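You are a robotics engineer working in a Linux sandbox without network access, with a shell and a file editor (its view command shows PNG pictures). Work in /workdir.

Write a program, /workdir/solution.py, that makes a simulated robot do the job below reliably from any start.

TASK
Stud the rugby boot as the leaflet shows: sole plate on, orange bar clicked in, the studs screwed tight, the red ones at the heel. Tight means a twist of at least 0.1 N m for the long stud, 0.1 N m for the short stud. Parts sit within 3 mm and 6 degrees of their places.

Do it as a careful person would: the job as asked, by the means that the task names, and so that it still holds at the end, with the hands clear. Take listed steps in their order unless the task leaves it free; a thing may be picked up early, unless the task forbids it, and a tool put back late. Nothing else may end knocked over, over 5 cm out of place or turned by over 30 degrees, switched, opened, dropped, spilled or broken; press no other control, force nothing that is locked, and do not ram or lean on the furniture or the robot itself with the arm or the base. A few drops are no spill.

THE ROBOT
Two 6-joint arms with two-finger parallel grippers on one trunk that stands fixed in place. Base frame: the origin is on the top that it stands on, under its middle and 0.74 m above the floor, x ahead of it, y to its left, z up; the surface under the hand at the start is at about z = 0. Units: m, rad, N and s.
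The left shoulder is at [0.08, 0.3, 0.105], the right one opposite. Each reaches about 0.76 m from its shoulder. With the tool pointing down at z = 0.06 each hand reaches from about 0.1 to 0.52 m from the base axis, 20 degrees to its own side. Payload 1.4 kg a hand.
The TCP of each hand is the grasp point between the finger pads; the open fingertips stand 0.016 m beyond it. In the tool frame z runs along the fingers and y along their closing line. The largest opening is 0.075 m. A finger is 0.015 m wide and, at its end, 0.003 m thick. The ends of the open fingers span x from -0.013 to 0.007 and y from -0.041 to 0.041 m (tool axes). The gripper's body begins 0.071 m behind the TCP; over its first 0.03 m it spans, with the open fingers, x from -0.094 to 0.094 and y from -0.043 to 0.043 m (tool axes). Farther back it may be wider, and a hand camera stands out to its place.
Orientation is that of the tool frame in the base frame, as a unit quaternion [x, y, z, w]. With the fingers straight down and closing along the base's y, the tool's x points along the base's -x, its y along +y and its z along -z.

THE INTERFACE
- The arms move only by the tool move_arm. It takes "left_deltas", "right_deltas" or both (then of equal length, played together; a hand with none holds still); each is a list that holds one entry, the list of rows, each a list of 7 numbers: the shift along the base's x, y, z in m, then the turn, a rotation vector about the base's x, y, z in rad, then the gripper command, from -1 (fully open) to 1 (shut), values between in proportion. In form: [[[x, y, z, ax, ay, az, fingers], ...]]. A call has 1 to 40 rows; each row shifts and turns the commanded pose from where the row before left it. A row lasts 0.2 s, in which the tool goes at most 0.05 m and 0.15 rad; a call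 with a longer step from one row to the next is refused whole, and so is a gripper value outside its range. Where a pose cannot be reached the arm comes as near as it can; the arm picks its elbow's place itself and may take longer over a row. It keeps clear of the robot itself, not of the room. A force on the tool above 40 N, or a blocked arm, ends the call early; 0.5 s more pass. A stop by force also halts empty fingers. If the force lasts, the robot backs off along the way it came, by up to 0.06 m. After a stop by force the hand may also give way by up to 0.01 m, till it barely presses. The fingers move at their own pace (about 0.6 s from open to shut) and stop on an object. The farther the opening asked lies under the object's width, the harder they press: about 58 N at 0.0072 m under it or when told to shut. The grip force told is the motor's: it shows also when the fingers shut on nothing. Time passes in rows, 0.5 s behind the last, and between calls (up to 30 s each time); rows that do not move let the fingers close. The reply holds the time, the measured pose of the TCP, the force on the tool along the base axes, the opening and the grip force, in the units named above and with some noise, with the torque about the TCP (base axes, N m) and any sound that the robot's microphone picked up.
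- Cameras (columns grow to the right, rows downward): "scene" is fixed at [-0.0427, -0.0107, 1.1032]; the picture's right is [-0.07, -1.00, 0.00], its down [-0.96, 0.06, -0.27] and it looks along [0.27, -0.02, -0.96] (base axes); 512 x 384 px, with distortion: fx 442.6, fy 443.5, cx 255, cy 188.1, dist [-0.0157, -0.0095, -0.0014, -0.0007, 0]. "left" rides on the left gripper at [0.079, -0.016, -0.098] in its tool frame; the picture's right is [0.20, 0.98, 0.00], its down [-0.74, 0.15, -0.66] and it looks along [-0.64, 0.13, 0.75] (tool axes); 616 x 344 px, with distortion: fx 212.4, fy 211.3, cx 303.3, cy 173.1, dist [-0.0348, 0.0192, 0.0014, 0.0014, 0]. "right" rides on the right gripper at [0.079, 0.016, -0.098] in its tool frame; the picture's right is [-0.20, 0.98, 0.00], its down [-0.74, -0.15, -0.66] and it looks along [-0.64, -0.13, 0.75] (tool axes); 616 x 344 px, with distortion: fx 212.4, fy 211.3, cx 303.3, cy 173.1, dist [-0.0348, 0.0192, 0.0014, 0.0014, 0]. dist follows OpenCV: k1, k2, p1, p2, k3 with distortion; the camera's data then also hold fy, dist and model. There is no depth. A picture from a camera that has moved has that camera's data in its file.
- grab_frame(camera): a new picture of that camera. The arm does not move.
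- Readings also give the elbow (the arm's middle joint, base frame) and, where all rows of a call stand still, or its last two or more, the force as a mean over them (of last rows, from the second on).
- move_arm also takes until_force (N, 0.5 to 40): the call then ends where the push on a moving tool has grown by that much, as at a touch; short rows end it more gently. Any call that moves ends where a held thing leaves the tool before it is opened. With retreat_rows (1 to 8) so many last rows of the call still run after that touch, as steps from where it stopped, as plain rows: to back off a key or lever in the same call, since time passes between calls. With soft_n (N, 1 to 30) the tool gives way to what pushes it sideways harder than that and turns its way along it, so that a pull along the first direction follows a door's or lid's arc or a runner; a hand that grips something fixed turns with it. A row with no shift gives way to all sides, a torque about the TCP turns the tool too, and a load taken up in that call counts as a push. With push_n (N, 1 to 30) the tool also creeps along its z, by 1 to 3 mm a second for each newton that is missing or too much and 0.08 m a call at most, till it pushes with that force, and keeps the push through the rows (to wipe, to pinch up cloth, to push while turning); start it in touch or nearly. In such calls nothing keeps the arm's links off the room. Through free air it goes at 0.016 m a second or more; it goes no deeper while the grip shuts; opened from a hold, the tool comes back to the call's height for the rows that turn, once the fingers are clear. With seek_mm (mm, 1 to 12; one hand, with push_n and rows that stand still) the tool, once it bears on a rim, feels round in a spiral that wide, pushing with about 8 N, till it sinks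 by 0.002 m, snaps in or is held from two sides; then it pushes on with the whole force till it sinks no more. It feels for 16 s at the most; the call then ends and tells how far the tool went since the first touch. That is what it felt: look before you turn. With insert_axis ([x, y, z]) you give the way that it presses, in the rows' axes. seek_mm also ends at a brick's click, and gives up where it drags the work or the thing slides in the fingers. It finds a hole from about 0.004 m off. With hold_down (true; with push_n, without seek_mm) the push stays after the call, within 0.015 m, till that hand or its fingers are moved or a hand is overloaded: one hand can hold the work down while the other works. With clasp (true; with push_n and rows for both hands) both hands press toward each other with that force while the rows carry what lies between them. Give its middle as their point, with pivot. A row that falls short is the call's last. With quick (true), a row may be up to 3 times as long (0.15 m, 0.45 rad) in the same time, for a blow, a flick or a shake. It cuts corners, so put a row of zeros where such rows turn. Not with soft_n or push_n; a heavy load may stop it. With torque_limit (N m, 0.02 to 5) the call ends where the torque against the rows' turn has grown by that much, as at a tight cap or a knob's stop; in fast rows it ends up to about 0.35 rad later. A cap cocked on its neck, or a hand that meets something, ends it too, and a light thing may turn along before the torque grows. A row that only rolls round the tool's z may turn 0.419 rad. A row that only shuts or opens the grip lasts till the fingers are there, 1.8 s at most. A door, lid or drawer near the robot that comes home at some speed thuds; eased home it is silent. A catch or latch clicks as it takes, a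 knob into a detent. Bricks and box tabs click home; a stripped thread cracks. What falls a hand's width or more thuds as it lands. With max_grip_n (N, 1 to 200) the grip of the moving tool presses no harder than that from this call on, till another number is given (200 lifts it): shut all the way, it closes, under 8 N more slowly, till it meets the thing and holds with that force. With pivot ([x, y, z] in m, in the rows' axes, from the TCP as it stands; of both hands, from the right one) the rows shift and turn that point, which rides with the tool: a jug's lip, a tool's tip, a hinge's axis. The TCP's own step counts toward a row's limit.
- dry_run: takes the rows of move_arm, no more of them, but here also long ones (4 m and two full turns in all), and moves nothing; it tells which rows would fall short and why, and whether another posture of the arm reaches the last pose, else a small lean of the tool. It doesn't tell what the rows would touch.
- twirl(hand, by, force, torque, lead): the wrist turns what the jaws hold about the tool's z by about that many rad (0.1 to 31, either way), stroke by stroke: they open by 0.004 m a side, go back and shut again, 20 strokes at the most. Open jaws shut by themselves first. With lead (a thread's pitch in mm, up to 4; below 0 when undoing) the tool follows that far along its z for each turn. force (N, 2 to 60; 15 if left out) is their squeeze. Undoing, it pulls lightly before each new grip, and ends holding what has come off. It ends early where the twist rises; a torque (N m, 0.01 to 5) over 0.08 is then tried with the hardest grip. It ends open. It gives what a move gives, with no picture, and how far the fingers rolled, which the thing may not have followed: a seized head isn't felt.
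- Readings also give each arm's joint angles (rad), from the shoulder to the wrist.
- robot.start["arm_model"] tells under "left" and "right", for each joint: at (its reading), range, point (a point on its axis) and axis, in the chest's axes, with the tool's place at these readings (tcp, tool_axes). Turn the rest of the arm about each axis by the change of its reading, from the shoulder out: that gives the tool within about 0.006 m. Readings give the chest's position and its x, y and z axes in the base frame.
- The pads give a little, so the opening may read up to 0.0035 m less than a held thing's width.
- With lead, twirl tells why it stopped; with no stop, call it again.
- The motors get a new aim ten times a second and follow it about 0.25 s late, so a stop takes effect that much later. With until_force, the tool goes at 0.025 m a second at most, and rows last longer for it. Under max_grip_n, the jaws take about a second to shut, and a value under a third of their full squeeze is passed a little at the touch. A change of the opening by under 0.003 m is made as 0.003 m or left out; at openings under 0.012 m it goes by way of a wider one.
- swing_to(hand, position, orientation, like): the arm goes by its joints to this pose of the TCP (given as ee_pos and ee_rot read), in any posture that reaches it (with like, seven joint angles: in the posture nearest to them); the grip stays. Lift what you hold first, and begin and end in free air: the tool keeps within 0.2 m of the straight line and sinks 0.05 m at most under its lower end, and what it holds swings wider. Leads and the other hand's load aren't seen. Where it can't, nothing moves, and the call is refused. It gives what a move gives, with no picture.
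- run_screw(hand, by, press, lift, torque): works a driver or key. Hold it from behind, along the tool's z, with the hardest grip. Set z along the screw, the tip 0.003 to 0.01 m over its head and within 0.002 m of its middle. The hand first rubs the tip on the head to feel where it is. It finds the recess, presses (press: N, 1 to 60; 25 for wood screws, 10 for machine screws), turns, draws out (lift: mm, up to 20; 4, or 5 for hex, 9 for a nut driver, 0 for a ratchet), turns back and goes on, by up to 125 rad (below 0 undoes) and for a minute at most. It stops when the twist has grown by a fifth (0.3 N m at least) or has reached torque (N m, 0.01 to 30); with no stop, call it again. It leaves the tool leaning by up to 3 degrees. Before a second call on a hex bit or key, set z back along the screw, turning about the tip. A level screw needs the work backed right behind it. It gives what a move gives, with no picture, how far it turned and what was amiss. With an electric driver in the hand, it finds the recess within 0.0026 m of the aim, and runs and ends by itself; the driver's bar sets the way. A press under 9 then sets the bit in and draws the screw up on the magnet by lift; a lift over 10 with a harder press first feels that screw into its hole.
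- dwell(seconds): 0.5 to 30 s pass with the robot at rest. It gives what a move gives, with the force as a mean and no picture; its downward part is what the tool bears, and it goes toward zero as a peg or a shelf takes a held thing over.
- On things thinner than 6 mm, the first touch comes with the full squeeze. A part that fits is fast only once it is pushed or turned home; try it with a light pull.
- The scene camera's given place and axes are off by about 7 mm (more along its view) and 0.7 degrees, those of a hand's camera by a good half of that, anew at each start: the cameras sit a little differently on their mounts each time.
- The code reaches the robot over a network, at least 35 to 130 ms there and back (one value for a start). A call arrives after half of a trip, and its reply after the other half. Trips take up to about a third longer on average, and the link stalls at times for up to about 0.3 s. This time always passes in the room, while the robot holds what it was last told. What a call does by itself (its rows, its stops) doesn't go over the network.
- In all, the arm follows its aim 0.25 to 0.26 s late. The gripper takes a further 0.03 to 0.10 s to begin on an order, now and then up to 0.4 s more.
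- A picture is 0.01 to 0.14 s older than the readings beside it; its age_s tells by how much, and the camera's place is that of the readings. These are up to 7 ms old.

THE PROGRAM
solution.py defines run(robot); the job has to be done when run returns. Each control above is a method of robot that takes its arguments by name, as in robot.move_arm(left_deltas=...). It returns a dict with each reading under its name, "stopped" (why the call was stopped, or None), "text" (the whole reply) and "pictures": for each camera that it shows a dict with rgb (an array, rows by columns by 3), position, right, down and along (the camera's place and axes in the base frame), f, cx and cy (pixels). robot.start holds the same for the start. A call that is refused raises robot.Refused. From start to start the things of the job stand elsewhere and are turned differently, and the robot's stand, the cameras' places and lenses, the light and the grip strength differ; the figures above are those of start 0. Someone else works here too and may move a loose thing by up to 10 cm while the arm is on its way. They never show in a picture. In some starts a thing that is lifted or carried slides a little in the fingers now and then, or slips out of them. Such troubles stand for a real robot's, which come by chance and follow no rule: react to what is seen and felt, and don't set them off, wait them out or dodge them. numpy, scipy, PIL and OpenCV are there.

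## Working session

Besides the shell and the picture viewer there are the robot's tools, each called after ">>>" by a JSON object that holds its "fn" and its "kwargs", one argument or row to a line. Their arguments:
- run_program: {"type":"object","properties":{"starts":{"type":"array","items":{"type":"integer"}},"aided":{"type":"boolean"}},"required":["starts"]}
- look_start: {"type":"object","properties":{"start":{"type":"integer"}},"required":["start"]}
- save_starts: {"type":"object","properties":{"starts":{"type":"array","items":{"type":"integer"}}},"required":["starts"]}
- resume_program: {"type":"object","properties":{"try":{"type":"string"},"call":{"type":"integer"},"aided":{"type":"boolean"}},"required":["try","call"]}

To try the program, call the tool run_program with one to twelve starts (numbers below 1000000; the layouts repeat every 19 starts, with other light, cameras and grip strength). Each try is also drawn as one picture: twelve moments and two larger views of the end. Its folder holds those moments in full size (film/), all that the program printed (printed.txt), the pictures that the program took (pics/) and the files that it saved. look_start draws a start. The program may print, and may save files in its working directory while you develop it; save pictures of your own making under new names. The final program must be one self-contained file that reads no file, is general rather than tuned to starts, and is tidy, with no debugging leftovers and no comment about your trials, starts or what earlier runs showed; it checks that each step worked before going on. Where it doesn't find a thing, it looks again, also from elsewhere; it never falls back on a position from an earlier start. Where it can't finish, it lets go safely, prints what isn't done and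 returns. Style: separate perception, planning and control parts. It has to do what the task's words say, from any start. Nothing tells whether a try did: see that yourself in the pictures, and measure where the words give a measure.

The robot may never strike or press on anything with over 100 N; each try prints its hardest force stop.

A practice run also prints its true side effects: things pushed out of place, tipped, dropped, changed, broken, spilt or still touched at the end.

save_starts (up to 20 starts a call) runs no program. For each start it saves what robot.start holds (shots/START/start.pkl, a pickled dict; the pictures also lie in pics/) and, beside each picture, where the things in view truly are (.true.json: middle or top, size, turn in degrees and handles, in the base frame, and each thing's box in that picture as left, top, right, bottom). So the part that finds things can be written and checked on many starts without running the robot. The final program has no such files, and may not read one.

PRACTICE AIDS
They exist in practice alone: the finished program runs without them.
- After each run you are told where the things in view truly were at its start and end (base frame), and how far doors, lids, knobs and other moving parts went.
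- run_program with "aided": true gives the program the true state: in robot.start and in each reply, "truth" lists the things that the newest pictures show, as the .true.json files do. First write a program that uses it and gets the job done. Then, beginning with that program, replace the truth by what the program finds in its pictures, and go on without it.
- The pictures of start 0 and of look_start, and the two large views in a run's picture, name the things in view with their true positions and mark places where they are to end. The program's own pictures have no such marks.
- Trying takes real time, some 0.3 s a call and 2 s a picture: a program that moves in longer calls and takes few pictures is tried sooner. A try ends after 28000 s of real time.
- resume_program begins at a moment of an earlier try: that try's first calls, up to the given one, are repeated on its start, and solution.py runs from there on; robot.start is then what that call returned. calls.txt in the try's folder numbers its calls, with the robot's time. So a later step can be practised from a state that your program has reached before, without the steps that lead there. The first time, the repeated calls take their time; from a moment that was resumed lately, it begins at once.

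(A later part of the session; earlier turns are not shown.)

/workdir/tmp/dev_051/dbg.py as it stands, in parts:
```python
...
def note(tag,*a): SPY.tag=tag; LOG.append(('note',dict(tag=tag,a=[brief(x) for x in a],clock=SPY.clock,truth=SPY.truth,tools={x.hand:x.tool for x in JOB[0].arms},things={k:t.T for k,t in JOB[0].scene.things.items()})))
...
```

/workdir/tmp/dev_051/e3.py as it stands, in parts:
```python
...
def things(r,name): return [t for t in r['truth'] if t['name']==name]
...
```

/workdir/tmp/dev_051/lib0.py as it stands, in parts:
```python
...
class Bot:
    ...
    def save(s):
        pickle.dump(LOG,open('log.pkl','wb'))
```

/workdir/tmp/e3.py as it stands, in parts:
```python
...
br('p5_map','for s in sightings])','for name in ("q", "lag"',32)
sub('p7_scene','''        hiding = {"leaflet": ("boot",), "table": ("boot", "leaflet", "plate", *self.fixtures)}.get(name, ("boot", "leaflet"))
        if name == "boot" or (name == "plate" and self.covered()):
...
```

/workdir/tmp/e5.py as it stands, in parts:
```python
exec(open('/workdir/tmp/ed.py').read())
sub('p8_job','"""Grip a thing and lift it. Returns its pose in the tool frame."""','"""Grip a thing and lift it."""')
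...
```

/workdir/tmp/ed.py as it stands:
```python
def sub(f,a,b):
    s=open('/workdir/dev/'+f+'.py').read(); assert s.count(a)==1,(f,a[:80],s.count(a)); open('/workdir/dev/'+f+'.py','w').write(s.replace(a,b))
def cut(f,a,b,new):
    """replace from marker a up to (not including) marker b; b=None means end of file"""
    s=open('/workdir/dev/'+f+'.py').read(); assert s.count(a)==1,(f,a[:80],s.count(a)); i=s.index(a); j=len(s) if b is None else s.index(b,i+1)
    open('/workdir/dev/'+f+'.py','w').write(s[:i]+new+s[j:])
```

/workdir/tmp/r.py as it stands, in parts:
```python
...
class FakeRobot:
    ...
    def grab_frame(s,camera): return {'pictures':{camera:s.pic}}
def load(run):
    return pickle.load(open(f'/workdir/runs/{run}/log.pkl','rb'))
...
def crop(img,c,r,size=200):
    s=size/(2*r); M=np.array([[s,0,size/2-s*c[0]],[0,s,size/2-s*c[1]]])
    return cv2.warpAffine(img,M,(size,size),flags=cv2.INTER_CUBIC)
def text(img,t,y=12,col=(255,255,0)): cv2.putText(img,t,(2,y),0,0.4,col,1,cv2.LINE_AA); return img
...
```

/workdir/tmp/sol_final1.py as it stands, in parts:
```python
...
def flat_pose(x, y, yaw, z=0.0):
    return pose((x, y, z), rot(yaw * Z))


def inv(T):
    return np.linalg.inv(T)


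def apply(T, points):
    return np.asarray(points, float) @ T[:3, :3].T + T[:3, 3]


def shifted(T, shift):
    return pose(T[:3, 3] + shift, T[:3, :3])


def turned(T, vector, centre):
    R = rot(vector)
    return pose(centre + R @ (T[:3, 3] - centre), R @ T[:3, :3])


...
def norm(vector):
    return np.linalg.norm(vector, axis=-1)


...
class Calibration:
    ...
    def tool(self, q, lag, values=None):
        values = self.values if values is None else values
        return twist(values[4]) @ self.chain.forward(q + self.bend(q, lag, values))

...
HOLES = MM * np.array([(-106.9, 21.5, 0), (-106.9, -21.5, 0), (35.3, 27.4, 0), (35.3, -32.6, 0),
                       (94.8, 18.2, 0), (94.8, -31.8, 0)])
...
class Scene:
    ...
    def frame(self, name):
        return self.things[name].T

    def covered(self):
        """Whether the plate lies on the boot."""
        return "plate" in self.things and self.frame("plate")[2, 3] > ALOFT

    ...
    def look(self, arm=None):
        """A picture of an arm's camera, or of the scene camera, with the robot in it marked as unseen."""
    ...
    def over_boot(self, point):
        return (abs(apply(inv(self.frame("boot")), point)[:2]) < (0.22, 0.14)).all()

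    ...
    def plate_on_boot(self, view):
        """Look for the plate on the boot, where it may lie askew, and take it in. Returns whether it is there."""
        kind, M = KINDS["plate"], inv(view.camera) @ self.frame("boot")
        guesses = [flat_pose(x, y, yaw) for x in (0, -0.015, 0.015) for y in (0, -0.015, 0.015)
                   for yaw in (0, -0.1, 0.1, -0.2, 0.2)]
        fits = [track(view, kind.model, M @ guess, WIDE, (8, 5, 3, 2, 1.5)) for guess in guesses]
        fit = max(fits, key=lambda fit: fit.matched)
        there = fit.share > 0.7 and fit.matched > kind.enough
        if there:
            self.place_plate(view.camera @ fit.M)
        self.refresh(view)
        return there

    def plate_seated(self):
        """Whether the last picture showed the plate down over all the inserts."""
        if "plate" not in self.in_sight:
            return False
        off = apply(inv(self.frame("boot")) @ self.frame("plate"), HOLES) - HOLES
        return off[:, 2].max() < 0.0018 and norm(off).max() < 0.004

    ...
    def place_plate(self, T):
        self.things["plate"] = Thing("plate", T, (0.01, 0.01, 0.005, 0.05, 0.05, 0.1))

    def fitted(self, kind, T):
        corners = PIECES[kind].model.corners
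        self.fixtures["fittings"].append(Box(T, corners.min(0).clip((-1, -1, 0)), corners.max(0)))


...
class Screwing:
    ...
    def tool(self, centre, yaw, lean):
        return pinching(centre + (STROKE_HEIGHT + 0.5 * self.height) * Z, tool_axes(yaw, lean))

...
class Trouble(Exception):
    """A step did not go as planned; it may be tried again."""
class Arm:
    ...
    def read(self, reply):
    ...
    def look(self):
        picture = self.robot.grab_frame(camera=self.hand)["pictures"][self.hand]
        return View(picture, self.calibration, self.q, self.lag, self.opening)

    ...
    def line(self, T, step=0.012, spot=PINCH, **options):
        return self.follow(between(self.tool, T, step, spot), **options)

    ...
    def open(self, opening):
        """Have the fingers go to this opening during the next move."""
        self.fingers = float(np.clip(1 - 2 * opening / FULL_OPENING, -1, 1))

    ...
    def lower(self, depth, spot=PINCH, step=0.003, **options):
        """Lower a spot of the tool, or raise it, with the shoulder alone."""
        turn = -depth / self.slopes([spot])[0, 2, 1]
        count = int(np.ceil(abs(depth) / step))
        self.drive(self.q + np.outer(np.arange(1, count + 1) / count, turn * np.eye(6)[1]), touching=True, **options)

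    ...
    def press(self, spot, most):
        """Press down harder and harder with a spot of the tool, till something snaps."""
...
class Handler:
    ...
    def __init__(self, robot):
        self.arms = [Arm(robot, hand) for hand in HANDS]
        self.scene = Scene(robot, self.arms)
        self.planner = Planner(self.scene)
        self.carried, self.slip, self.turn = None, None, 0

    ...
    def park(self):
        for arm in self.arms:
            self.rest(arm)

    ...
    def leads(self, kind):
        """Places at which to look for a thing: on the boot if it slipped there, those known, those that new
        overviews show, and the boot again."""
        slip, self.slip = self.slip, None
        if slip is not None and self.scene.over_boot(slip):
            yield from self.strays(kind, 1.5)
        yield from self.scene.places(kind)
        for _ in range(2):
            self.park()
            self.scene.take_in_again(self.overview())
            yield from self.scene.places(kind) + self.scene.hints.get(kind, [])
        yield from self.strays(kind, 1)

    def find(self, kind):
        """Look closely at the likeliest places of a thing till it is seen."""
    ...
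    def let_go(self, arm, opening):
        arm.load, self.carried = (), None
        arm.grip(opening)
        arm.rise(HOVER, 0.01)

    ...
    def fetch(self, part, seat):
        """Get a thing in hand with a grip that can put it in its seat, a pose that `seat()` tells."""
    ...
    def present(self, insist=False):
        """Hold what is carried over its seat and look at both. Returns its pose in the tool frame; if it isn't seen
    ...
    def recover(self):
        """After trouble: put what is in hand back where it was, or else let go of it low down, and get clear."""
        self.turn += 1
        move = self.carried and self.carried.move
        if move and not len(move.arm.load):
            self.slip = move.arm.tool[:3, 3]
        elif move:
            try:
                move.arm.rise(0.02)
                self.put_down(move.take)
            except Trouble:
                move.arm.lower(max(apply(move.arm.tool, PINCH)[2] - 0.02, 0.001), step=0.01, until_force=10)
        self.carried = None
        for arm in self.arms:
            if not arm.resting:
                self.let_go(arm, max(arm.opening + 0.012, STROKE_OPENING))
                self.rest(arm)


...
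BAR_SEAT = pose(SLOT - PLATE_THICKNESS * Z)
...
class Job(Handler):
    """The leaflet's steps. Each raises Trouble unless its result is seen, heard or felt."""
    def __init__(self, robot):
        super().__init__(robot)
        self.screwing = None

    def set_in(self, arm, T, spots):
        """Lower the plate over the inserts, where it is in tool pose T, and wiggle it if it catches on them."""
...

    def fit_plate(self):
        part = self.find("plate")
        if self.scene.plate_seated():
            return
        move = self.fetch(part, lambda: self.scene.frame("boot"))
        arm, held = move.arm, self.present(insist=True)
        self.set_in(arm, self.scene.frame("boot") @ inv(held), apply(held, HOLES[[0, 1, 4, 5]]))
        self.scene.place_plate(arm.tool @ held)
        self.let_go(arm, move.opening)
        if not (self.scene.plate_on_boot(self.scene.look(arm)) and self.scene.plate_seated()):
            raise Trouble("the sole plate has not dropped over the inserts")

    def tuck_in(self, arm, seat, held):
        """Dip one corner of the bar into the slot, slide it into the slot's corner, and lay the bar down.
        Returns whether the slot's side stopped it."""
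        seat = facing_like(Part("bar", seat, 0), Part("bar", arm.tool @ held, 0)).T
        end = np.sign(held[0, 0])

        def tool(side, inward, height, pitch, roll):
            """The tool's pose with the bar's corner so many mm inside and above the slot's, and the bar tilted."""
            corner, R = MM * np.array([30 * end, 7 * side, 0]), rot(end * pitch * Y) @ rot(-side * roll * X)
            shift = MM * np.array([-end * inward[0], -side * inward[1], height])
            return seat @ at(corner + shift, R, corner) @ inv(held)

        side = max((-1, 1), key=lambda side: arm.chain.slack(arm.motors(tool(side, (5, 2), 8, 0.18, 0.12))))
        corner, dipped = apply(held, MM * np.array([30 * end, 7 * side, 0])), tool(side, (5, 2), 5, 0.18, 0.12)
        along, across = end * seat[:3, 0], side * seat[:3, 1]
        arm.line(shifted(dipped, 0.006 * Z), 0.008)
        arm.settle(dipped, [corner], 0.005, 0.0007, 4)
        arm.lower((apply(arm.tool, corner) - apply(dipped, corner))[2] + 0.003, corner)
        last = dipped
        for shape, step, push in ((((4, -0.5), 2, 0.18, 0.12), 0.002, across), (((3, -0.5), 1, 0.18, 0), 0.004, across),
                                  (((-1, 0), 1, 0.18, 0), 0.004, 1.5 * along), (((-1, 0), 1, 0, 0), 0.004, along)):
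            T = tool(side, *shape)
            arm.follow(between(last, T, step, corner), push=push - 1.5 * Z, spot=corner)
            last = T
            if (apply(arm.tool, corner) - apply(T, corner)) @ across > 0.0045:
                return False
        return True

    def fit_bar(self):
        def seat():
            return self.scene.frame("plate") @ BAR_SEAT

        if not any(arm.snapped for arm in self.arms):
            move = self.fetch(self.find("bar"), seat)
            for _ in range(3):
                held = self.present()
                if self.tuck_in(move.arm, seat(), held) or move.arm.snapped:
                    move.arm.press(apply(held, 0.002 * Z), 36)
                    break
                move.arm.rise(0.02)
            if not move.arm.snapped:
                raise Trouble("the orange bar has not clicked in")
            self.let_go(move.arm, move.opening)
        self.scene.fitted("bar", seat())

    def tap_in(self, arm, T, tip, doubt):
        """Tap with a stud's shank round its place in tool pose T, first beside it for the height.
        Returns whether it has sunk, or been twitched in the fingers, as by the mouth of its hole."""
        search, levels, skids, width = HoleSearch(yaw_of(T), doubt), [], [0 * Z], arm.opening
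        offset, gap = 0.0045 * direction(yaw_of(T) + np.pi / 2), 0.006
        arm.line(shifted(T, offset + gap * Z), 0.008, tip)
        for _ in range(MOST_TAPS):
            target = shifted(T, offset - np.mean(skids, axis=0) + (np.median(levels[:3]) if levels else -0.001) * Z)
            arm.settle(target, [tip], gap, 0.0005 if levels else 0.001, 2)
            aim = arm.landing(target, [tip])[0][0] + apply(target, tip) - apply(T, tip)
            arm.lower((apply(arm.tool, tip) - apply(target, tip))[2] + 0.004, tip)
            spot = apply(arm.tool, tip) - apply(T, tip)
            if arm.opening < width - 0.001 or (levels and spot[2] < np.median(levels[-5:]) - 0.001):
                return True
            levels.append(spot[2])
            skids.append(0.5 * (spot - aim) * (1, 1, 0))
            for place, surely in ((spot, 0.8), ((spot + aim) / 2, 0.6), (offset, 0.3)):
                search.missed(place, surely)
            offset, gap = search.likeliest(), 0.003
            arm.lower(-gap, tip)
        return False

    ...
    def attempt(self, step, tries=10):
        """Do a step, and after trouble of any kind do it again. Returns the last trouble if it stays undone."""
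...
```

View /workdir/tmp/a.png

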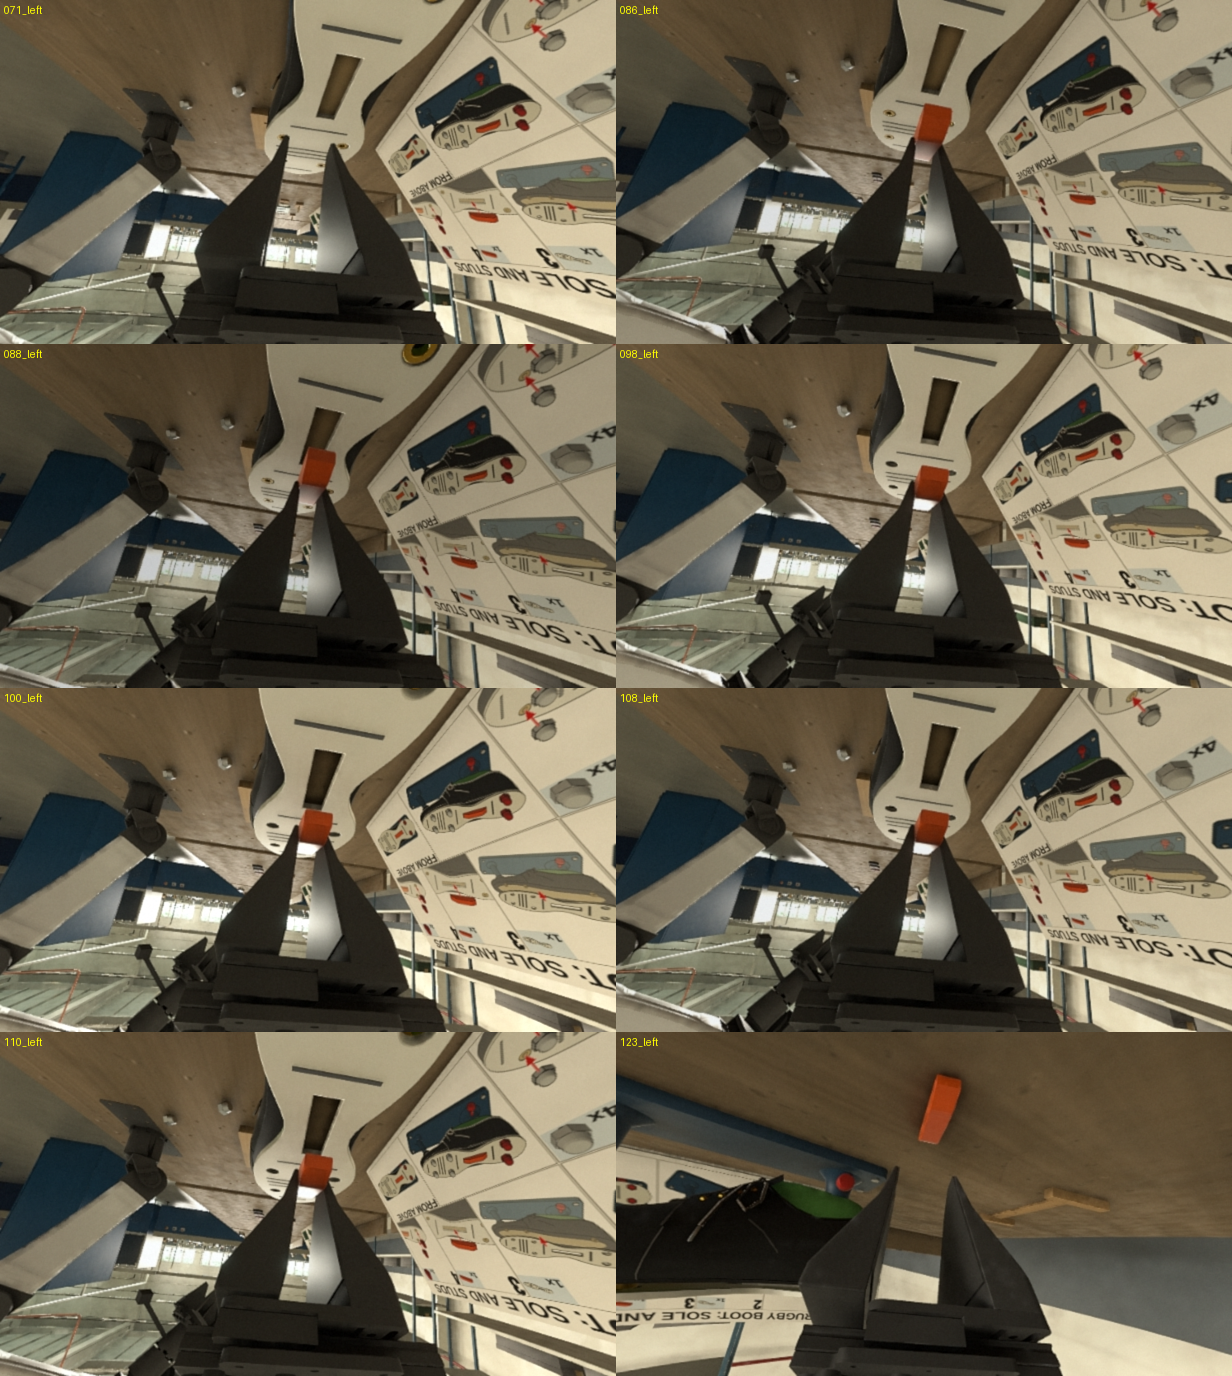

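```bash
cd /workdir && cat > solution.py <<'E'
def run(robot):
    s = robot.start
    print({k: s[k] for k in s if k.startswith("left_") and "elbow" not in k and "angles" not in k})
    r = robot.grab_frame(camera="left")
    print([(t["name"], t["centre"], t["yaw"], t["tilt"], t["foot_top_z"]) for t in r.get("truth", []) if t["name"] in ("sole plate", "torsion bar")])
E
```

```text
(no output)
```

>>> {"fn": "resume_program", "kwargs": {
  "try": "runs/052_start213",
  "call": 74,
  "aided": true
}}

```text
start 213: the program ran to its end; ended at 157 s after 1 calls; force stops 0; side effects: boot bar is still touched; picture: runs/053_start213/film.png
truly, at the start (base frame, m): sole plate middle [0.294, 0.353, 0.015], turned 16.0 degrees; long stud middle [0.347, -0.228, 0.022], turned -90.0 degrees; long stud middle [0.41, -0.414, 0.009], turned 54.0 degrees; short stud middle [0.25, -0.149, 0.009], turned 37.0 degrees; short stud middle [0.14, -0.212, 0.009], turned 21.0 degrees; short stud middle [0.456, -0.229, 0.009], turned 16.0 degrees; short stud middle [0.459, -0.348, 0.009], turned -174.0 degrees; stud holder middle [0.32, -0.28, 0.008], turned -90.0 degrees; sole plate rest middle [0.293, 0.357, 0.006], turned 16.0 degrees; leaflet middle [0.619, -0.067, 0.133], turned -82.0 degrees
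truly, at the end (base frame, m): sole plate middle [0.372, 0.002, 0.145], turned -87.0 degrees; torsion bar middle [0.364, 0.034, 0.157], turned -88.0 degrees; long stud middle [0.347, -0.228, 0.022], turned -90.0 degrees; long stud middle [0.41, -0.414, 0.009], turned 54.0 degrees; short stud middle [0.25, -0.149, 0.009], turned 37.0 degrees; short stud middle [0.14, -0.212, 0.009], turned 21.0 degrees; short stud middle [0.456, -0.229, 0.009], turned 16.0 degrees; short stud middle [0.459, -0.348, 0.009], turned -174.0 degrees; leaflet middle [0.619, -0.067, 0.133], turned -82.0 degrees; sole plate rest middle [0.293, 0.357, 0.006], turned 16.0 degrees; stud holder middle [0.32, -0.28, 0.008], turned -90.0 degrees
{'left_ee_pos': [0.358, 0.0496, 0.1652], 'left_ee_rot': [0.613, 0.687, -0.264, 0.286], 'left_wrist_force': [5.0, -0.7, 2.1], 'left_wrist_torque': [-0.11, -0.08, -0.09], 'left_opening': 0.0131, 'left_grasp_force': 58.9}
[('sole plate', [0.372, 0.002, 0.145], -87.0, 0, [0.143, 0.148]), ('torsion bar', [0.364, 0.034, 0.157], -88.0, 6, [0.148, 0.167])]
```

>>> {"fn": "resume_program", "kwargs": {
  "try": "runs/052_start213",
  "call": 75,
  "aided": true
}}

```text
start 213: the program ran to its end; ended at 158 s after 1 calls; force stops 0; side effects: boot bar is still touched; picture: runs/054_start213/film.png
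truly, at the start (base frame, m): sole plate middle [0.294, 0.353, 0.015], turned 16.0 degrees; long stud middle [0.347, -0.228, 0.022], turned -90.0 degrees; long stud middle [0.41, -0.414, 0.009], turned 54.0 degrees; short stud middle [0.25, -0.149, 0.009], turned 37.0 degrees; short stud middle [0.14, -0.212, 0.009], turned 21.0 degrees; short stud middle [0.456, -0.229, 0.009], turned 16.0 degrees; short stud middle [0.459, -0.348, 0.009], turned -174.0 degrees; stud holder middle [0.32, -0.28, 0.008], turned -90.0 degrees; sole plate rest middle [0.293, 0.357, 0.006], turned 16.0 degrees; leaflet middle [0.619, -0.067, 0.133], turned -82.0 degrees
truly, at the end (base frame, m): sole plate middle [0.372, 0.002, 0.145], turned -87.0 degrees; torsion bar middle [0.363, 0.034, 0.156], turned -89.0 degrees; long stud middle [0.347, -0.228, 0.022], turned -90.0 degrees; long stud middle [0.41, -0.414, 0.009], turned 54.0 degrees; short stud middle [0.25, -0.149, 0.009], turned 37.0 degrees; short stud middle [0.14, -0.212, 0.009], turned 21.0 degrees; short stud middle [0.456, -0.229, 0.009], turned 16.0 degrees; short stud middle [0.459, -0.348, 0.009], turned -174.0 degrees; leaflet middle [0.619, -0.067, 0.133], turned -82.0 degrees; sole plate rest middle [0.293, 0.357, 0.006], turned 16.0 degrees; stud holder middle [0.32, -0.28, 0.008], turned -90.0 degrees
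{'left_ee_pos': [0.36, 0.0513, 0.1651], 'left_ee_rot': [0.603, 0.697, -0.306, 0.239], 'left_wrist_force': [-7.6, 1.4, -2.7], 'left_wrist_torque': [0.08, -0.08, 0.09], 'left_opening': 0.0131, 'left_grasp_force': 58.9}
[('sole plate', [0.372, 0.002, 0.145], -87.0, 0, [0.143, 0.148]), ('torsion bar', [0.363, 0.034, 0.156], -89.0, 4, [0.147, 0.166])]
```

>>> {"fn": "resume_program", "kwargs": {
  "try": "runs/052_start213",
  "call": 76,
  "aided": true
}}

```text
start 213: the program ran to its end; ended at 160 s after 1 calls; force stops 0; side effects: boot bar is still touched; picture: runs/055_start213/film.png
truly, at the start (base frame, m): sole plate middle [0.294, 0.353, 0.015], turned 16.0 degrees; long stud middle [0.347, -0.228, 0.022], turned -90.0 degrees; long stud middle [0.41, -0.414, 0.009], turned 54.0 degrees; short stud middle [0.25, -0.149, 0.009], turned 37.0 degrees; short stud middle [0.14, -0.212, 0.009], turned 21.0 degrees; short stud middle [0.456, -0.229, 0.009], turned 16.0 degrees; short stud middle [0.459, -0.348, 0.009], turned -174.0 degrees; stud holder middle [0.32, -0.28, 0.008], turned -90.0 degrees; sole plate rest middle [0.293, 0.357, 0.006], turned 16.0 degrees; leaflet middle [0.619, -0.067, 0.133], turned -82.0 degrees
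truly, at the end (base frame, m): sole plate middle [0.372, 0.002, 0.145], turned -87.0 degrees; torsion bar middle [0.364, 0.034, 0.176], turned -89.0 degrees; long stud middle [0.347, -0.228, 0.022], turned -90.0 degrees; long stud middle [0.41, -0.414, 0.009], turned 54.0 degrees; short stud middle [0.25, -0.149, 0.009], turned 37.0 degrees; short stud middle [0.14, -0.212, 0.009], turned 21.0 degrees; short stud middle [0.456, -0.229, 0.009], turned 16.0 degrees; short stud middle [0.459, -0.348, 0.009], turned -174.0 degrees; leaflet middle [0.619, -0.067, 0.133], turned -82.0 degrees; sole plate rest middle [0.293, 0.357, 0.006], turned 16.0 degrees; stud holder middle [0.32, -0.28, 0.008], turned -90.0 degrees
{'left_ee_pos': [0.3599, 0.0507, 0.1848], 'left_ee_rot': [0.604, 0.696, -0.306, 0.239], 'left_wrist_force': [-7.2, 2.4, -4.8], 'left_wrist_torque': [-0.05, -0.07, 0.0], 'left_opening': 0.0131, 'left_grasp_force': 58.9}
[('sole plate', [0.372, 0.002, 0.145], -87.0, 0, [0.143, 0.148]), ('torsion bar', [0.364, 0.034, 0.176], -89.0, 4, [0.167, 0.185])]
```

```bash
cd /workdir && cp tmp/sol_final1.py solution.py
```

```text
(no output)
```

```bash
cd /workdir && cat > solution.py <<'E'
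def run(robot):
    s = robot.start
    print({k: s[k] for k in s if k.startswith("left_") and "elbow" not in k and "angles" not in k})
    r = robot.grab_frame(camera="left")
    print([(t["name"], t["centre"], t["yaw"], t["tilt"], t["foot_top_z"]) for t in r.get("truth", []) if t["name"] in ("sole plate", "torsion bar")])
E
```

```text
(no output)
```

>>> {"fn": "resume_program", "kwargs": {
  "try": "runs/052_start213",
  "call": 70,
  "aided": true
}}

```text
start 213: the program ran to its end; ended at 152 s after 1 calls; force stops 0; side effects: boot bar is still touched; picture: runs/056_start213/film.png
truly, at the start (base frame, m): sole plate middle [0.294, 0.353, 0.015], turned 16.0 degrees; long stud middle [0.347, -0.228, 0.022], turned -90.0 degrees; long stud middle [0.41, -0.414, 0.009], turned 54.0 degrees; short stud middle [0.25, -0.149, 0.009], turned 37.0 degrees; short stud middle [0.14, -0.212, 0.009], turned 21.0 degrees; short stud middle [0.456, -0.229, 0.009], turned 16.0 degrees; short stud middle [0.459, -0.348, 0.009], turned -174.0 degrees; stud holder middle [0.32, -0.28, 0.008], turned -90.0 degrees; sole plate rest middle [0.293, 0.357, 0.006], turned 16.0 degrees; leaflet middle [0.619, -0.067, 0.133], turned -82.0 degrees
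truly, at the end (base frame, m): sole plate middle [0.367, 0.0, 0.14], turned -90.0 degrees; torsion bar middle [0.37, 0.036, 0.161], turned -89.0 degrees; long stud middle [0.347, -0.228, 0.022], turned -90.0 degrees; long stud middle [0.41, -0.414, 0.009], turned 54.0 degrees; short stud middle [0.25, -0.149, 0.009], turned 37.0 degrees; short stud middle [0.14, -0.212, 0.009], turned 21.0 degrees; short stud middle [0.456, -0.229, 0.009], turned 16.0 degrees; short stud middle [0.459, -0.348, 0.009], turned -174.0 degrees; leaflet middle [0.619, -0.067, 0.133], turned -82.0 degrees; sole plate rest middle [0.293, 0.357, 0.006], turned 16.0 degrees; stud holder middle [0.32, -0.28, 0.008], turned -90.0 degrees
{'left_ee_pos': [0.3647, 0.0518, 0.175], 'left_ee_rot': [0.615, 0.687, -0.261, 0.286], 'left_wrist_force': [6.7, -2.8, 3.2], 'left_wrist_torque': [0.13, -0.01, 0.01], 'left_opening': 0.0128, 'left_grasp_force': 58.9}
[('sole plate', [0.367, 0.0, 0.14], -90.0, 0, [0.138, 0.143]), ('torsion bar', [0.37, 0.036, 0.161], -89.0, 12, [0.149, 0.174])]
```

>>> {"fn": "resume_program", "kwargs": {
  "try": "runs/052_start213",
  "call": 73,
  "aided": true
}}

```text
start 213: the program ran to its end; ended at 155 s after 1 calls; force stops 0; side effects: boot bar is still touched; picture: runs/057_start213/film.png
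truly, at the start (base frame, m): sole plate middle [0.294, 0.353, 0.015], turned 16.0 degrees; long stud middle [0.347, -0.228, 0.022], turned -90.0 degrees; long stud middle [0.41, -0.414, 0.009], turned 54.0 degrees; short stud middle [0.25, -0.149, 0.009], turned 37.0 degrees; short stud middle [0.14, -0.212, 0.009], turned 21.0 degrees; short stud middle [0.456, -0.229, 0.009], turned 16.0 degrees; short stud middle [0.459, -0.348, 0.009], turned -174.0 degrees; stud holder middle [0.32, -0.28, 0.008], turned -90.0 degrees; sole plate rest middle [0.293, 0.357, 0.006], turned 16.0 degrees; leaflet middle [0.619, -0.067, 0.133], turned -82.0 degrees
truly, at the end (base frame, m): sole plate middle [0.367, 0.0, 0.14], turned -90.0 degrees; torsion bar middle [0.371, 0.034, 0.154], turned -88.0 degrees; long stud middle [0.347, -0.228, 0.022], turned -90.0 degrees; long stud middle [0.41, -0.414, 0.009], turned 54.0 degrees; short stud middle [0.25, -0.149, 0.009], turned 37.0 degrees; short stud middle [0.14, -0.212, 0.009], turned 21.0 degrees; short stud middle [0.456, -0.229, 0.009], turned 16.0 degrees; short stud middle [0.459, -0.348, 0.009], turned -174.0 degrees; leaflet middle [0.619, -0.067, 0.133], turned -82.0 degrees; sole plate rest middle [0.293, 0.357, 0.006], turned 16.0 degrees; stud holder middle [0.32, -0.28, 0.008], turned -90.0 degrees
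{'left_ee_pos': [0.3652, 0.0488, 0.1673], 'left_ee_rot': [0.614, 0.69, -0.266, 0.277], 'left_wrist_force': [-3.3, 1.6, 0.8], 'left_wrist_torque': [0.13, 0.02, 0.07], 'left_opening': 0.0128, 'left_grasp_force': 58.9}
[('sole plate', [0.367, 0.0, 0.14], -90.0, 0, [0.138, 0.143]), ('torsion bar', [0.371, 0.034, 0.154], -88.0, 11, [0.142, 0.166])]
```

```bash
cd /workdir && cp tmp/sol_final1.py solution.py
```

```text
(no output)
```

```bash
cd /workdir && python - <<'E'
import pickle,glob,numpy as np
n=p=0
for f in sorted(glob.glob('runs/0[45]*/log.pkl')):
    if int(f[5:8]) not in (41,43,46,51): continue
    L=pickle.load(open(f,'rb'))
    s=''.join('h' if e['tag']=='in hand' and e['a'][0]=='bar' else ('P' if e['a'][1] else 'p') if e['tag']=='pressed' else '' for k,e in L[1:] if k=='note')
    print(s,end=' ')
E
python - <<'E'
from PIL import Image,ImageDraw
import glob
o=Image.new('RGB',(616*2,344*2+400))
for j,s in enumerate((212,214)):
    P=sorted(glob.glob(f'/workdir/runs/052_start{s}/pics/*.png'),key=lambda f:int(f.split('/')[-1].split('_')[0]))
    for i,f in enumerate(P[-2:]):
        m=Image.open(f).convert('RGB'); ImageDraw.Draw(m).text((4,4),f[-30:],fill=(255,255,0)); o.paste(m,(j*616,i*344))
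    o.paste(Image.open(f'/workdir/runs/052_start{s}/film.png').crop((0,600,616,1000)),(j*616,688))
o.save('/workdir/tmp/a.png')
E
ls runs/052_start214/film
```

```text
 hP hP hphP hP hP hphP hP hP hP hphphphP hP hP hP hP hphphphphP hP hP hP hP hP hP hphphhphphphP hP hP hP hP hP hphP hP hP  hP hP hP hphphP hP hP hP hP hP hP hP hP 00_0s.png
01_55s.png
02_149s.png
03_235s.png
04_366s.png
05_703s.png
06_874s.png
07_1195s.png
08_1474s.png
09_1813s.png
10_2480s.png
11_2633s.png
```

View /workdir/tmp/a.png

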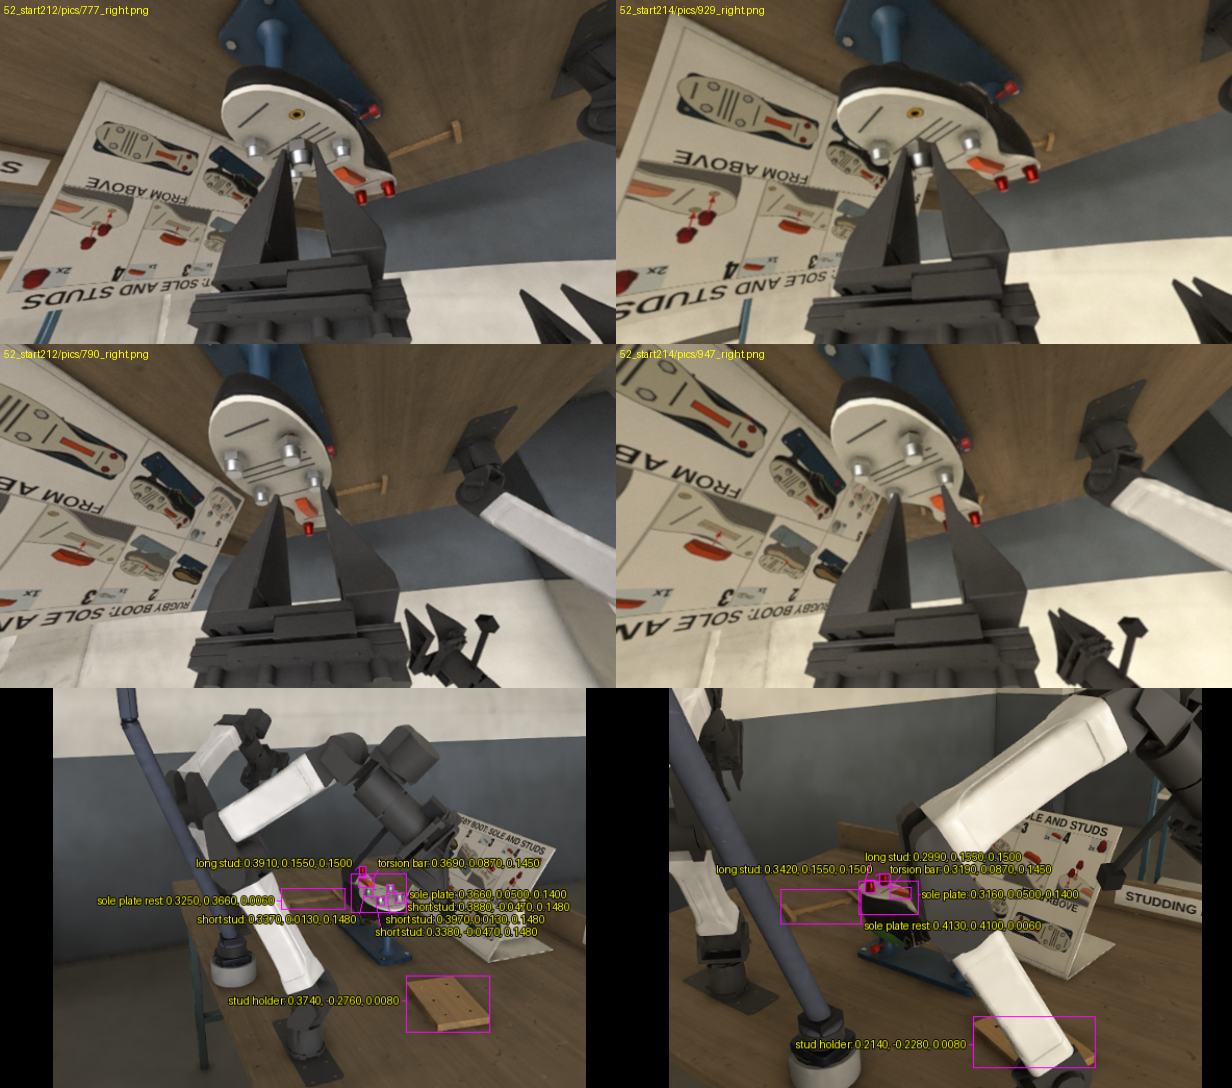

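```bash
cd /workdir && for s in 209 210 211 212 214 215 216 217 218 219 220; do python - $s <<'E'
import sys
L=open(f'/workdir/runs/052_start{sys.argv[1]}/calls.txt').read().strip().split('\n')
g=[i for i,l in enumerate(L) if 'grab' in l]+[len(L)]
print(sys.argv[1],[b-a for a,b in zip(g,g[1:]) if b-a>45])
E
done
python - <<'E'
exec(open('/workdir/tmp/ed.py').read())
sub('p8_job','self.carried, self.slip, self.turn = None, None, 0','self.carried, self.slips, self.turn = None, {}, 0')
sub('p8_job','''        slip, self.slip = self.slip, None
        if slip is not None and self.scene.over_boot(slip):''','''        if kind in self.slips and self.scene.over_boot(self.slips.pop(kind)):''')
sub('p8_job','self.slip = move.arm.tool[:3, 3]','self.slips[self.carried.part.kind] = move.arm.tool[:3, 3]')
sub('p8_job','        self.screwing = None\n','        self.plate_sure, self.screwing = False, None\n')
cut('p8_job','    def fit_plate(self):','    def tuck_in','''    def fit_plate(self):
        """A plate that lies on the boot already may have been knocked, so it is judged afresh."""
        if self.scene.covered():
            self.scene.place_plate(self.scene.frame("plate"))
            self.slips["plate"] = self.scene.frame("boot")[:3, 3]
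        part = self.find("plate")
        if not self.scene.plate_seated():
            move = self.fetch(part, lambda: self.scene.frame("boot"))
            arm, held = move.arm, self.present(insist=True)
            self.set_in(arm, self.scene.frame("boot") @ inv(held), apply(held, HOLES[[0, 1, 4, 5]]))
            self.scene.place_plate(arm.tool @ held)
            self.let_go(arm, move.opening)
            if not (self.scene.plate_on_boot(self.scene.look(arm)) and self.scene.plate_seated()):
                raise Trouble("the sole plate has not dropped over the inserts")
        self.plate_sure = True

''')
cut('p8_job','    def fit_bar(self):','    def tap_in','''    def fit_bar(self):
        """The bar may knock the plate off its seat, so after a miss the plate is seen to first."""
        def seat():
            return self.scene.frame("plate") @ BAR_SEAT

        if not any(arm.snapped for arm in self.arms):
            if not self.plate_sure:
                self.fit_plate()
            move = self.fetch(self.find("bar"), seat)
            held, self.plate_sure = self.present(), False
            if self.tuck_in(move.arm, seat(), held) or move.arm.snapped:
                move.arm.press(apply(held, 0.002 * Z), 36)
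            if not move.arm.snapped:
                raise Trouble("the orange bar has not clicked in")
            self.let_go(move.arm, move.opening)
        self.scene.fitted("bar", seat())
        note("bar done")

''')
sub('p7_scene','''        guesses = [flat_pose(x, y, yaw) for x in (0, -0.015, 0.015) for y in (0, -0.015, 0.015)
                   for yaw in (0, -0.1, 0.1, -0.2, 0.2)]
''','''        steps = (0, -1, 1, -2, 2)
        guesses = [flat_pose(0.015 * i, 0.015 * j, 0.1 * k) for i in steps for j in steps for k in steps]
''')
E
cat > dev/y8.py <<'E'

# forced faults: 1st tuck-in is skipped (plate stays seated); before the 2nd retry the plate is taken off its seat behind the program's back
_tuck=Job.tuck_in; COUNT=[0]; _recover=Job.recover
def tuck_in(job,arm,seat,held):
    COUNT[0]+=1
    return _tuck(job,arm,seat,held) if COUNT[0]>2 else False
def recover(job):
    _recover(job)
    if COUNT[0]==2 and len(COUNT)==1:
        COUNT.append(1); old=job.scene.things['plate']
        move=job.fetch(job.find('plate'),lambda: job.scene.frame('boot')); arm=move.arm; held=job.present(); T=job.scene.frame('boot')@inv(held)
        d=RNG.uniform(-1,1,3); T=turned(shifted(T,np.r_[d[:2]/norm(d[:2])*RNG.uniform(0.003,0.012),0]),0.1*d[2]*Z,job.scene.frame('boot')[:3,3])
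        arm.line(shifted(T,0.009*Z),0.008); arm.lower(0.005,step=0.002); job.let_go(arm,move.opening); job.scene.things['plate']=old; job.park(); note('trouble','(plate knocked)')
Job.tuck_in=tuck_in; Job.recover=recover
def work(robot):
    global RNG
    RNG=np.random.default_rng(int(abs(robot.start['left_ee_pos'][0]*1e4+robot.start['right_ee_pos'][2]*1e7)))
    job = Job(robot)
    for step in (job.survey, job.fit_plate, job.fit_bar):
        t = job.attempt(step)
        if t: print('stopped', t); break
    job.attempt(job.park)
E
./mk dev/y8.py
```

```text
209 [79, 84, 84, 85, 80, 80]
210 [124, 100, 94, 85, 92, 86]
211 [82, 80, 84, 96, 80, 80]
212 [81, 80, 85, 80, 80, 82]
214 [79, 83, 82, 84, 87, 82]
215 [83, 118, 82, 59, 47, 86, 100, 86]
216 [89, 80, 85, 84, 84, 78]
217 [80, 84, 80, 80, 82, 80]
218 [97, 88, 83, 92, 84, 96]
219 [82, 84, 80, 86, 82, 80]
220 [87, 95, 101, 98, 98, 86]
```

>>> {"fn": "run_program", "kwargs": {
  "starts": [213,194,116,119,122,126,129,130],
  "aided": true
}}

```text
start 213: the program ran to its end; ended at 377 s after 197 calls; force stops 0; side effects: none; picture: runs/058_start213/film.png
truly, at the start (base frame, m): sole plate middle [0.294, 0.353, 0.015], turned 16.0 degrees; long stud middle [0.347, -0.228, 0.022], turned -90.0 degrees; long stud middle [0.41, -0.414, 0.009], turned 54.0 degrees; short stud middle [0.25, -0.149, 0.009], turned 37.0 degrees; short stud middle [0.14, -0.212, 0.009], turned 21.0 degrees; short stud middle [0.456, -0.229, 0.009], turned 16.0 degrees; short stud middle [0.459, -0.348, 0.009], turned -174.0 degrees; stud holder middle [0.32, -0.28, 0.008], turned -90.0 degrees; sole plate rest middle [0.293, 0.357, 0.006], turned 16.0 degrees; leaflet middle [0.619, -0.067, 0.133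], turned -82.0 degrees
truly, at the end (base frame, m): sole plate middle [0.367, 0.0, 0.14], turned -90.0 degrees; torsion bar middle [0.369, 0.037, 0.145], turned -90.0 degrees; long stud middle [0.347, -0.228, 0.022], turned -90.0 degrees; long stud middle [0.41, -0.414, 0.009], turned 54.0 degrees; short stud middle [0.25, -0.149, 0.009], turned 37.0 degrees; short stud middle [0.14, -0.212, 0.009], turned 21.0 degrees; short stud middle [0.456, -0.229, 0.009], turned 16.0 degrees; short stud middle [0.459, -0.348, 0.009], turned -174.0 degrees; sole plate rest middle [0.293, 0.357, 0.006], turned 16.0 degrees; stud holder middle [0.32, -0.28, 0.008], turned -90.0 degrees

start 194: the program ran to its end; ended at 379 s after 186 calls; force stops 0; side effects: none; picture: runs/058_start194/film.png
truly, at the start (base frame, m): sole plate middle [0.294, 0.353, 0.015], turned 16.0 degrees; torsion bar middle [0.201, 0.112, 0.007], turned 24.0 degrees; long stud middle [0.347, -0.228, 0.022], turned -90.0 degrees; long stud middle [0.41, -0.414, 0.009], turned 54.0 degrees; short stud middle [0.25, -0.149, 0.009], turned 37.0 degrees; short stud middle [0.456, -0.229, 0.009], turned 16.0 degrees; short stud middle [0.459, -0.348, 0.009], turned -174.0 degrees; stud holder middle [0.32, -0.28, 0.008], turned -90.0 degrees; sole plate rest middle [0.293, 0.357, 0.006], turned 16.0 degrees; leaflet middle [0.619, -0.067, 0.133], turned -82.0 degrees
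truly, at the end (base frame, m): sole plate middle [0.367, 0.0, 0.14], turned -90.0 degrees; torsion bar middle [0.369, 0.037, 0.145], turned -89.0 degrees; long stud middle [0.347, -0.228, 0.022], turned -90.0 degrees; long stud middle [0.41, -0.414, 0.009], turned 54.0 degrees; short stud middle [0.25, -0.149, 0.009], turned 37.0 degrees; short stud middle [0.14, -0.212, 0.009], turned 21.0 degrees; short stud middle [0.456, -0.229, 0.009], turned 16.0 degrees; short stud middle [0.459, -0.348, 0.009], turned -174.0 degrees; sole plate rest middle [0.293, 0.357, 0.006], turned 16.0 degrees; stud holder middle [0.32, -0.28, 0.008], turned -90.0 degrees

start 116: the program ran to its end; ended at 557 s after 283 calls; force stops 0; side effects: none; picture: runs/058_start116/film.png
truly, at the start (base frame, m): sole plate middle [0.735, -0.157, 0.015], turned -112.0 degrees; torsion bar middle [0.491, 0.121, 0.007], turned -107.0 degrees; long stud middle [0.287, -0.16, 0.009], turned 162.0 degrees; long stud middle [0.071, 0.113, 0.009], turned 52.0 degrees; short stud middle [0.265, 0.177, 0.009], turned 69.0 degrees; short stud middle [0.197, 0.115, 0.02], turned -153.0 degrees; short stud middle [0.225, -0.153, 0.009], turned -15.0 degrees; leaflet middle [0.383, -0.396, 0.133], turned -179.0 degrees; stud holder middle [0.209, 0.091, 0.008], turned -153.0 degrees; sole plate rest middle [0.738, -0.158, 0.006], turned -112.0 degrees
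truly, at the end (base frame, m): sole plate middle [0.4, -0.066, 0.14], turned -180.0 degrees; torsion bar middle [0.437, -0.069, 0.145], turned -1.0 degrees; long stud middle [0.287, -0.16, 0.009], turned 162.0 degrees; long stud middle [0.071, 0.113, 0.009], turned 52.0 degrees; short stud middle [0.265, 0.177, 0.009], turned 69.0 degrees; short stud middle [0.197, 0.115, 0.02], turned -153.0 degrees; short stud middle [0.225, -0.153, 0.009], turned -15.0 degrees; leaflet middle [0.383, -0.396, 0.133], turned -179.0 degrees

start 119: the program ran to its end; ended at 450 s after 232 calls; force stops 0; side effects: none; picture: runs/058_start119/film.png
truly, at the start (base frame, m): sole plate middle [0.411, 0.406, 0.015], turned -26.0 degrees; torsion bar middle [0.279, 0.244, 0.007], turned -178.0 degrees; long stud middle [0.343, -0.141, 0.009], turned 94.0 degrees; long stud middle [0.13, -0.232, 0.009], turned 115.0 degrees; short stud middle [0.206, -0.162, 0.02], turned -116.0 degrees; short stud middle [0.183, -0.208, 0.02], turned -116.0 degrees; short stud middle [0.394, -0.296, 0.009], turned 180.0 degrees; short stud middle [0.439, -0.31, 0.009], turned 39.0 degrees; sole plate rest middle [0.413, 0.41, 0.006], turned -26.0 degrees; stud holder middle [0.207, -0.22, 0.008], turned -116.0 degrees; leaflet middle [0.555, -0.02, 0.133], turned -101.0 degrees
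truly, at the end (base frame, m): sole plate middle [0.317, 0.05, 0.14], turned -90.0 degrees; torsion bar middle [0.319, 0.087, 0.145], turned -90.0 degrees; long stud middle [0.343, -0.141, 0.009], turned 94.0 degrees; long stud middle [0.13, -0.232, 0.009], turned 115.0 degrees; short stud middle [0.206, -0.162, 0.02], turned -116.0 degrees; short stud middle [0.183, -0.208, 0.02], turned -116.0 degrees; short stud middle [0.394, -0.296, 0.009], turned 180.0 degrees; short stud middle [0.439, -0.31, 0.009], turned 39.0 degrees; stud holder middle [0.207, -0.22, 0.008], turned -116.0 degrees

start 122: the program ran to its end; ended at 428 s after 212 calls; force stops 0; side effects: none; picture: runs/058_start122/film.png
truly, at the start (base frame, m): sole plate middle [0.298, 0.267, 0.015], turned 1.0 degrees; torsion bar middle [0.218, 0.02, 0.007], turned 64.0 degrees; long stud middle [0.35, -0.223, 0.009], turned -33.0 degrees; long stud middle [0.241, -0.47, 0.009], turned 0.0 degrees; short stud middle [0.185, -0.107, 0.009], turned -77.0 degrees; short stud middle [0.221, -0.182, 0.009], turned -65.0 degrees; short stud middle [0.427, -0.338, 0.009], turned -63.0 degrees; short stud middle [0.315, -0.465, 0.009], turned 19.0 degrees; stud holder middle [0.27, -0.33, 0.008], turned -90.0 degrees; sole plate rest middle [0.298, 0.27, 0.006], turned 1.0 degrees; leaflet middle [0.55, -0.066, 0.133], turned -111.0 degrees
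truly, at the end (base frame, m): sole plate middle [0.316, -0.05, 0.14], turned -90.0 degrees; torsion bar middle [0.319, -0.013, 0.145], turned 89.0 degrees; long stud middle [0.35, -0.223, 0.009], turned -33.0 degrees; long stud middle [0.241, -0.47, 0.009], turned 0.0 degrees; short stud middle [0.185, -0.107, 0.009], turned -77.0 degrees; short stud middle [0.221, -0.182, 0.009], turned -65.0 degrees; short stud middle [0.427, -0.338, 0.009], turned -63.0 degrees; short stud middle [0.315, -0.465, 0.009], turned 19.0 degrees; stud holder middle [0.27, -0.33, 0.008], turned -90.0 degrees; sole plate rest middle [0.298, 0.27, 0.006], turned 1.0 degrees

start 126: the program ran to its end; ended at 443 s after 222 calls; force stops 0; side effects: none; picture: runs/058_start126/film.png
truly, at the start (base frame, m): sole plate middle [0.278, 0.281, 0.015], turned -20.0 degrees; torsion bar middle [0.291, 0.002, 0.007], turned 143.0 degrees; long stud middle [0.467, -0.267, 0.009], turned -88.0 degrees; long stud middle [0.306, -0.369, 0.009], turned 95.0 degrees; short stud middle [0.215, -0.154, 0.02], turned -73.0 degrees; short stud middle [0.363, -0.25, 0.009], turned 166.0 degrees; short stud middle [0.41, -0.28, 0.009], turned 134.0 degrees; short stud middle [0.465, -0.311, 0.009], turned 135.0 degrees; sole plate rest middle [0.279, 0.284, 0.006], turned -20.0 degrees; stud holder middle [0.256, -0.196, 0.008], turned -73.0 degrees; leaflet middle [0.656, -0.077, 0.133], turned -98.0 degrees
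truly, at the end (base frame, m): sole plate middle [0.367, 0.0, 0.14], turned -90.0 degrees; torsion bar middle [0.369, 0.037, 0.145], turned -91.0 degrees; long stud middle [0.467, -0.267, 0.009], turned -88.0 degrees; long stud middle [0.306, -0.369, 0.009], turned 95.0 degrees; short stud middle [0.215, -0.154, 0.02], turned -73.0 degrees; short stud middle [0.363, -0.25, 0.009], turned 166.0 degrees; short stud middle [0.41, -0.28, 0.009], turned 134.0 degrees; short stud middle [0.465, -0.311, 0.009], turned 135.0 degrees; sole plate rest middle [0.279, 0.284, 0.006], turned -20.0 degrees; stud holder middle [0.256, -0.196, 0.008], turned -73.0 degrees

start 129: the program ran to its end; ended at 424 s after 217 calls; force stops 0; side effects: none; picture: runs/058_start129/film.png
truly, at the start (base frame, m): sole plate middle [0.464, 0.459, 0.015], turned -4.0 degrees; torsion bar middle [0.221, 0.155, 0.007], turned 23.0 degrees; long stud middle [0.438, -0.046, 0.009], turned -55.0 degrees; long stud middle [0.186, -0.234, 0.009], turned -147.0 degrees; short stud middle [0.352, -0.077, 0.009], turned 123.0 degrees; short stud middle [0.327, -0.212, 0.02], turned -74.0 degrees; short stud middle [0.341, -0.262, 0.02], turned -74.0 degrees; stud holder middle [0.301, -0.22, 0.008], turned -74.0 degrees; sole plate rest middle [0.464, 0.463, 0.006], turned -4.0 degrees; leaflet middle [0.718, 0.034, 0.133], turned -86.0 degrees
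truly, at the end (base frame, m): sole plate middle [0.367, 0.1, 0.14], turned -90.0 degrees; torsion bar middle [0.369, 0.137, 0.145], turned -90.0 degrees; long stud middle [0.186, -0.234, 0.009], turned -147.0 degrees; short stud middle [0.352, -0.077, 0.009], turned 123.0 degrees; short stud middle [0.3, -0.104, 0.009], turned 105.0 degrees; short stud middle [0.327, -0.212, 0.02], turned -74.0 degrees; short stud middle [0.341, -0.262, 0.02], turned -74.0 degrees; stud holder middle [0.301, -0.22, 0.008], turned -74.0 degrees; sole plate rest middle [0.464, 0.463, 0.006], turned -4.0 degrees

start 130: the program ran to its end; ended at 337 s after 190 calls; force stops 0; side effects: none; picture: runs/058_start130/film.png
truly, at the start (base frame, m): sole plate middle [0.389, 0.276, 0.015], turned -19.0 degrees; torsion bar middle [0.192, -0.034, 0.007], turned -91.0 degrees; long stud middle [0.461, -0.176, 0.009], turned 25.0 degrees; long stud middle [0.155, -0.373, 0.009], turned -63.0 degrees; short stud middle [0.191, -0.146, 0.009], turned 12.0 degrees; short stud middle [0.256, -0.294, 0.01], turned 124.0 degrees; short stud middle [0.524, -0.318, 0.009], turned -65.0 degrees; short stud middle [0.343, -0.457, 0.009], turned 55.0 degrees; sole plate rest middle [0.39, 0.279, 0.006], turned -19.0 degrees; stud holder middle [0.32, -0.33, 0.008], turned -90.0 degrees; leaflet middle [0.649, -0.064, 0.133], turned -97.0 degrees
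truly, at the end (base frame, m): sole plate middle [0.366, -0.05, 0.14], turned -90.0 degrees; torsion bar middle [0.369, -0.013, 0.145], turned -90.0 degrees; long stud middle [0.461, -0.176, 0.009], turned 25.0 degrees; long stud middle [0.155, -0.373, 0.009], turned -63.0 degrees; short stud middle [0.191, -0.146, 0.009], turned 12.0 degrees; short stud middle [0.256, -0.294, 0.01], turned 124.0 degrees; short stud middle [0.524, -0.318, 0.009], turned -65.0 degrees; short stud middle [0.343, -0.457, 0.009], turned 55.0 degrees; stud holder middle [0.32, -0.33, 0.008], turned -90.0 degrees; sole plate rest middle [0.39, 0.279, 0.006], turned -19.0 degrees
```

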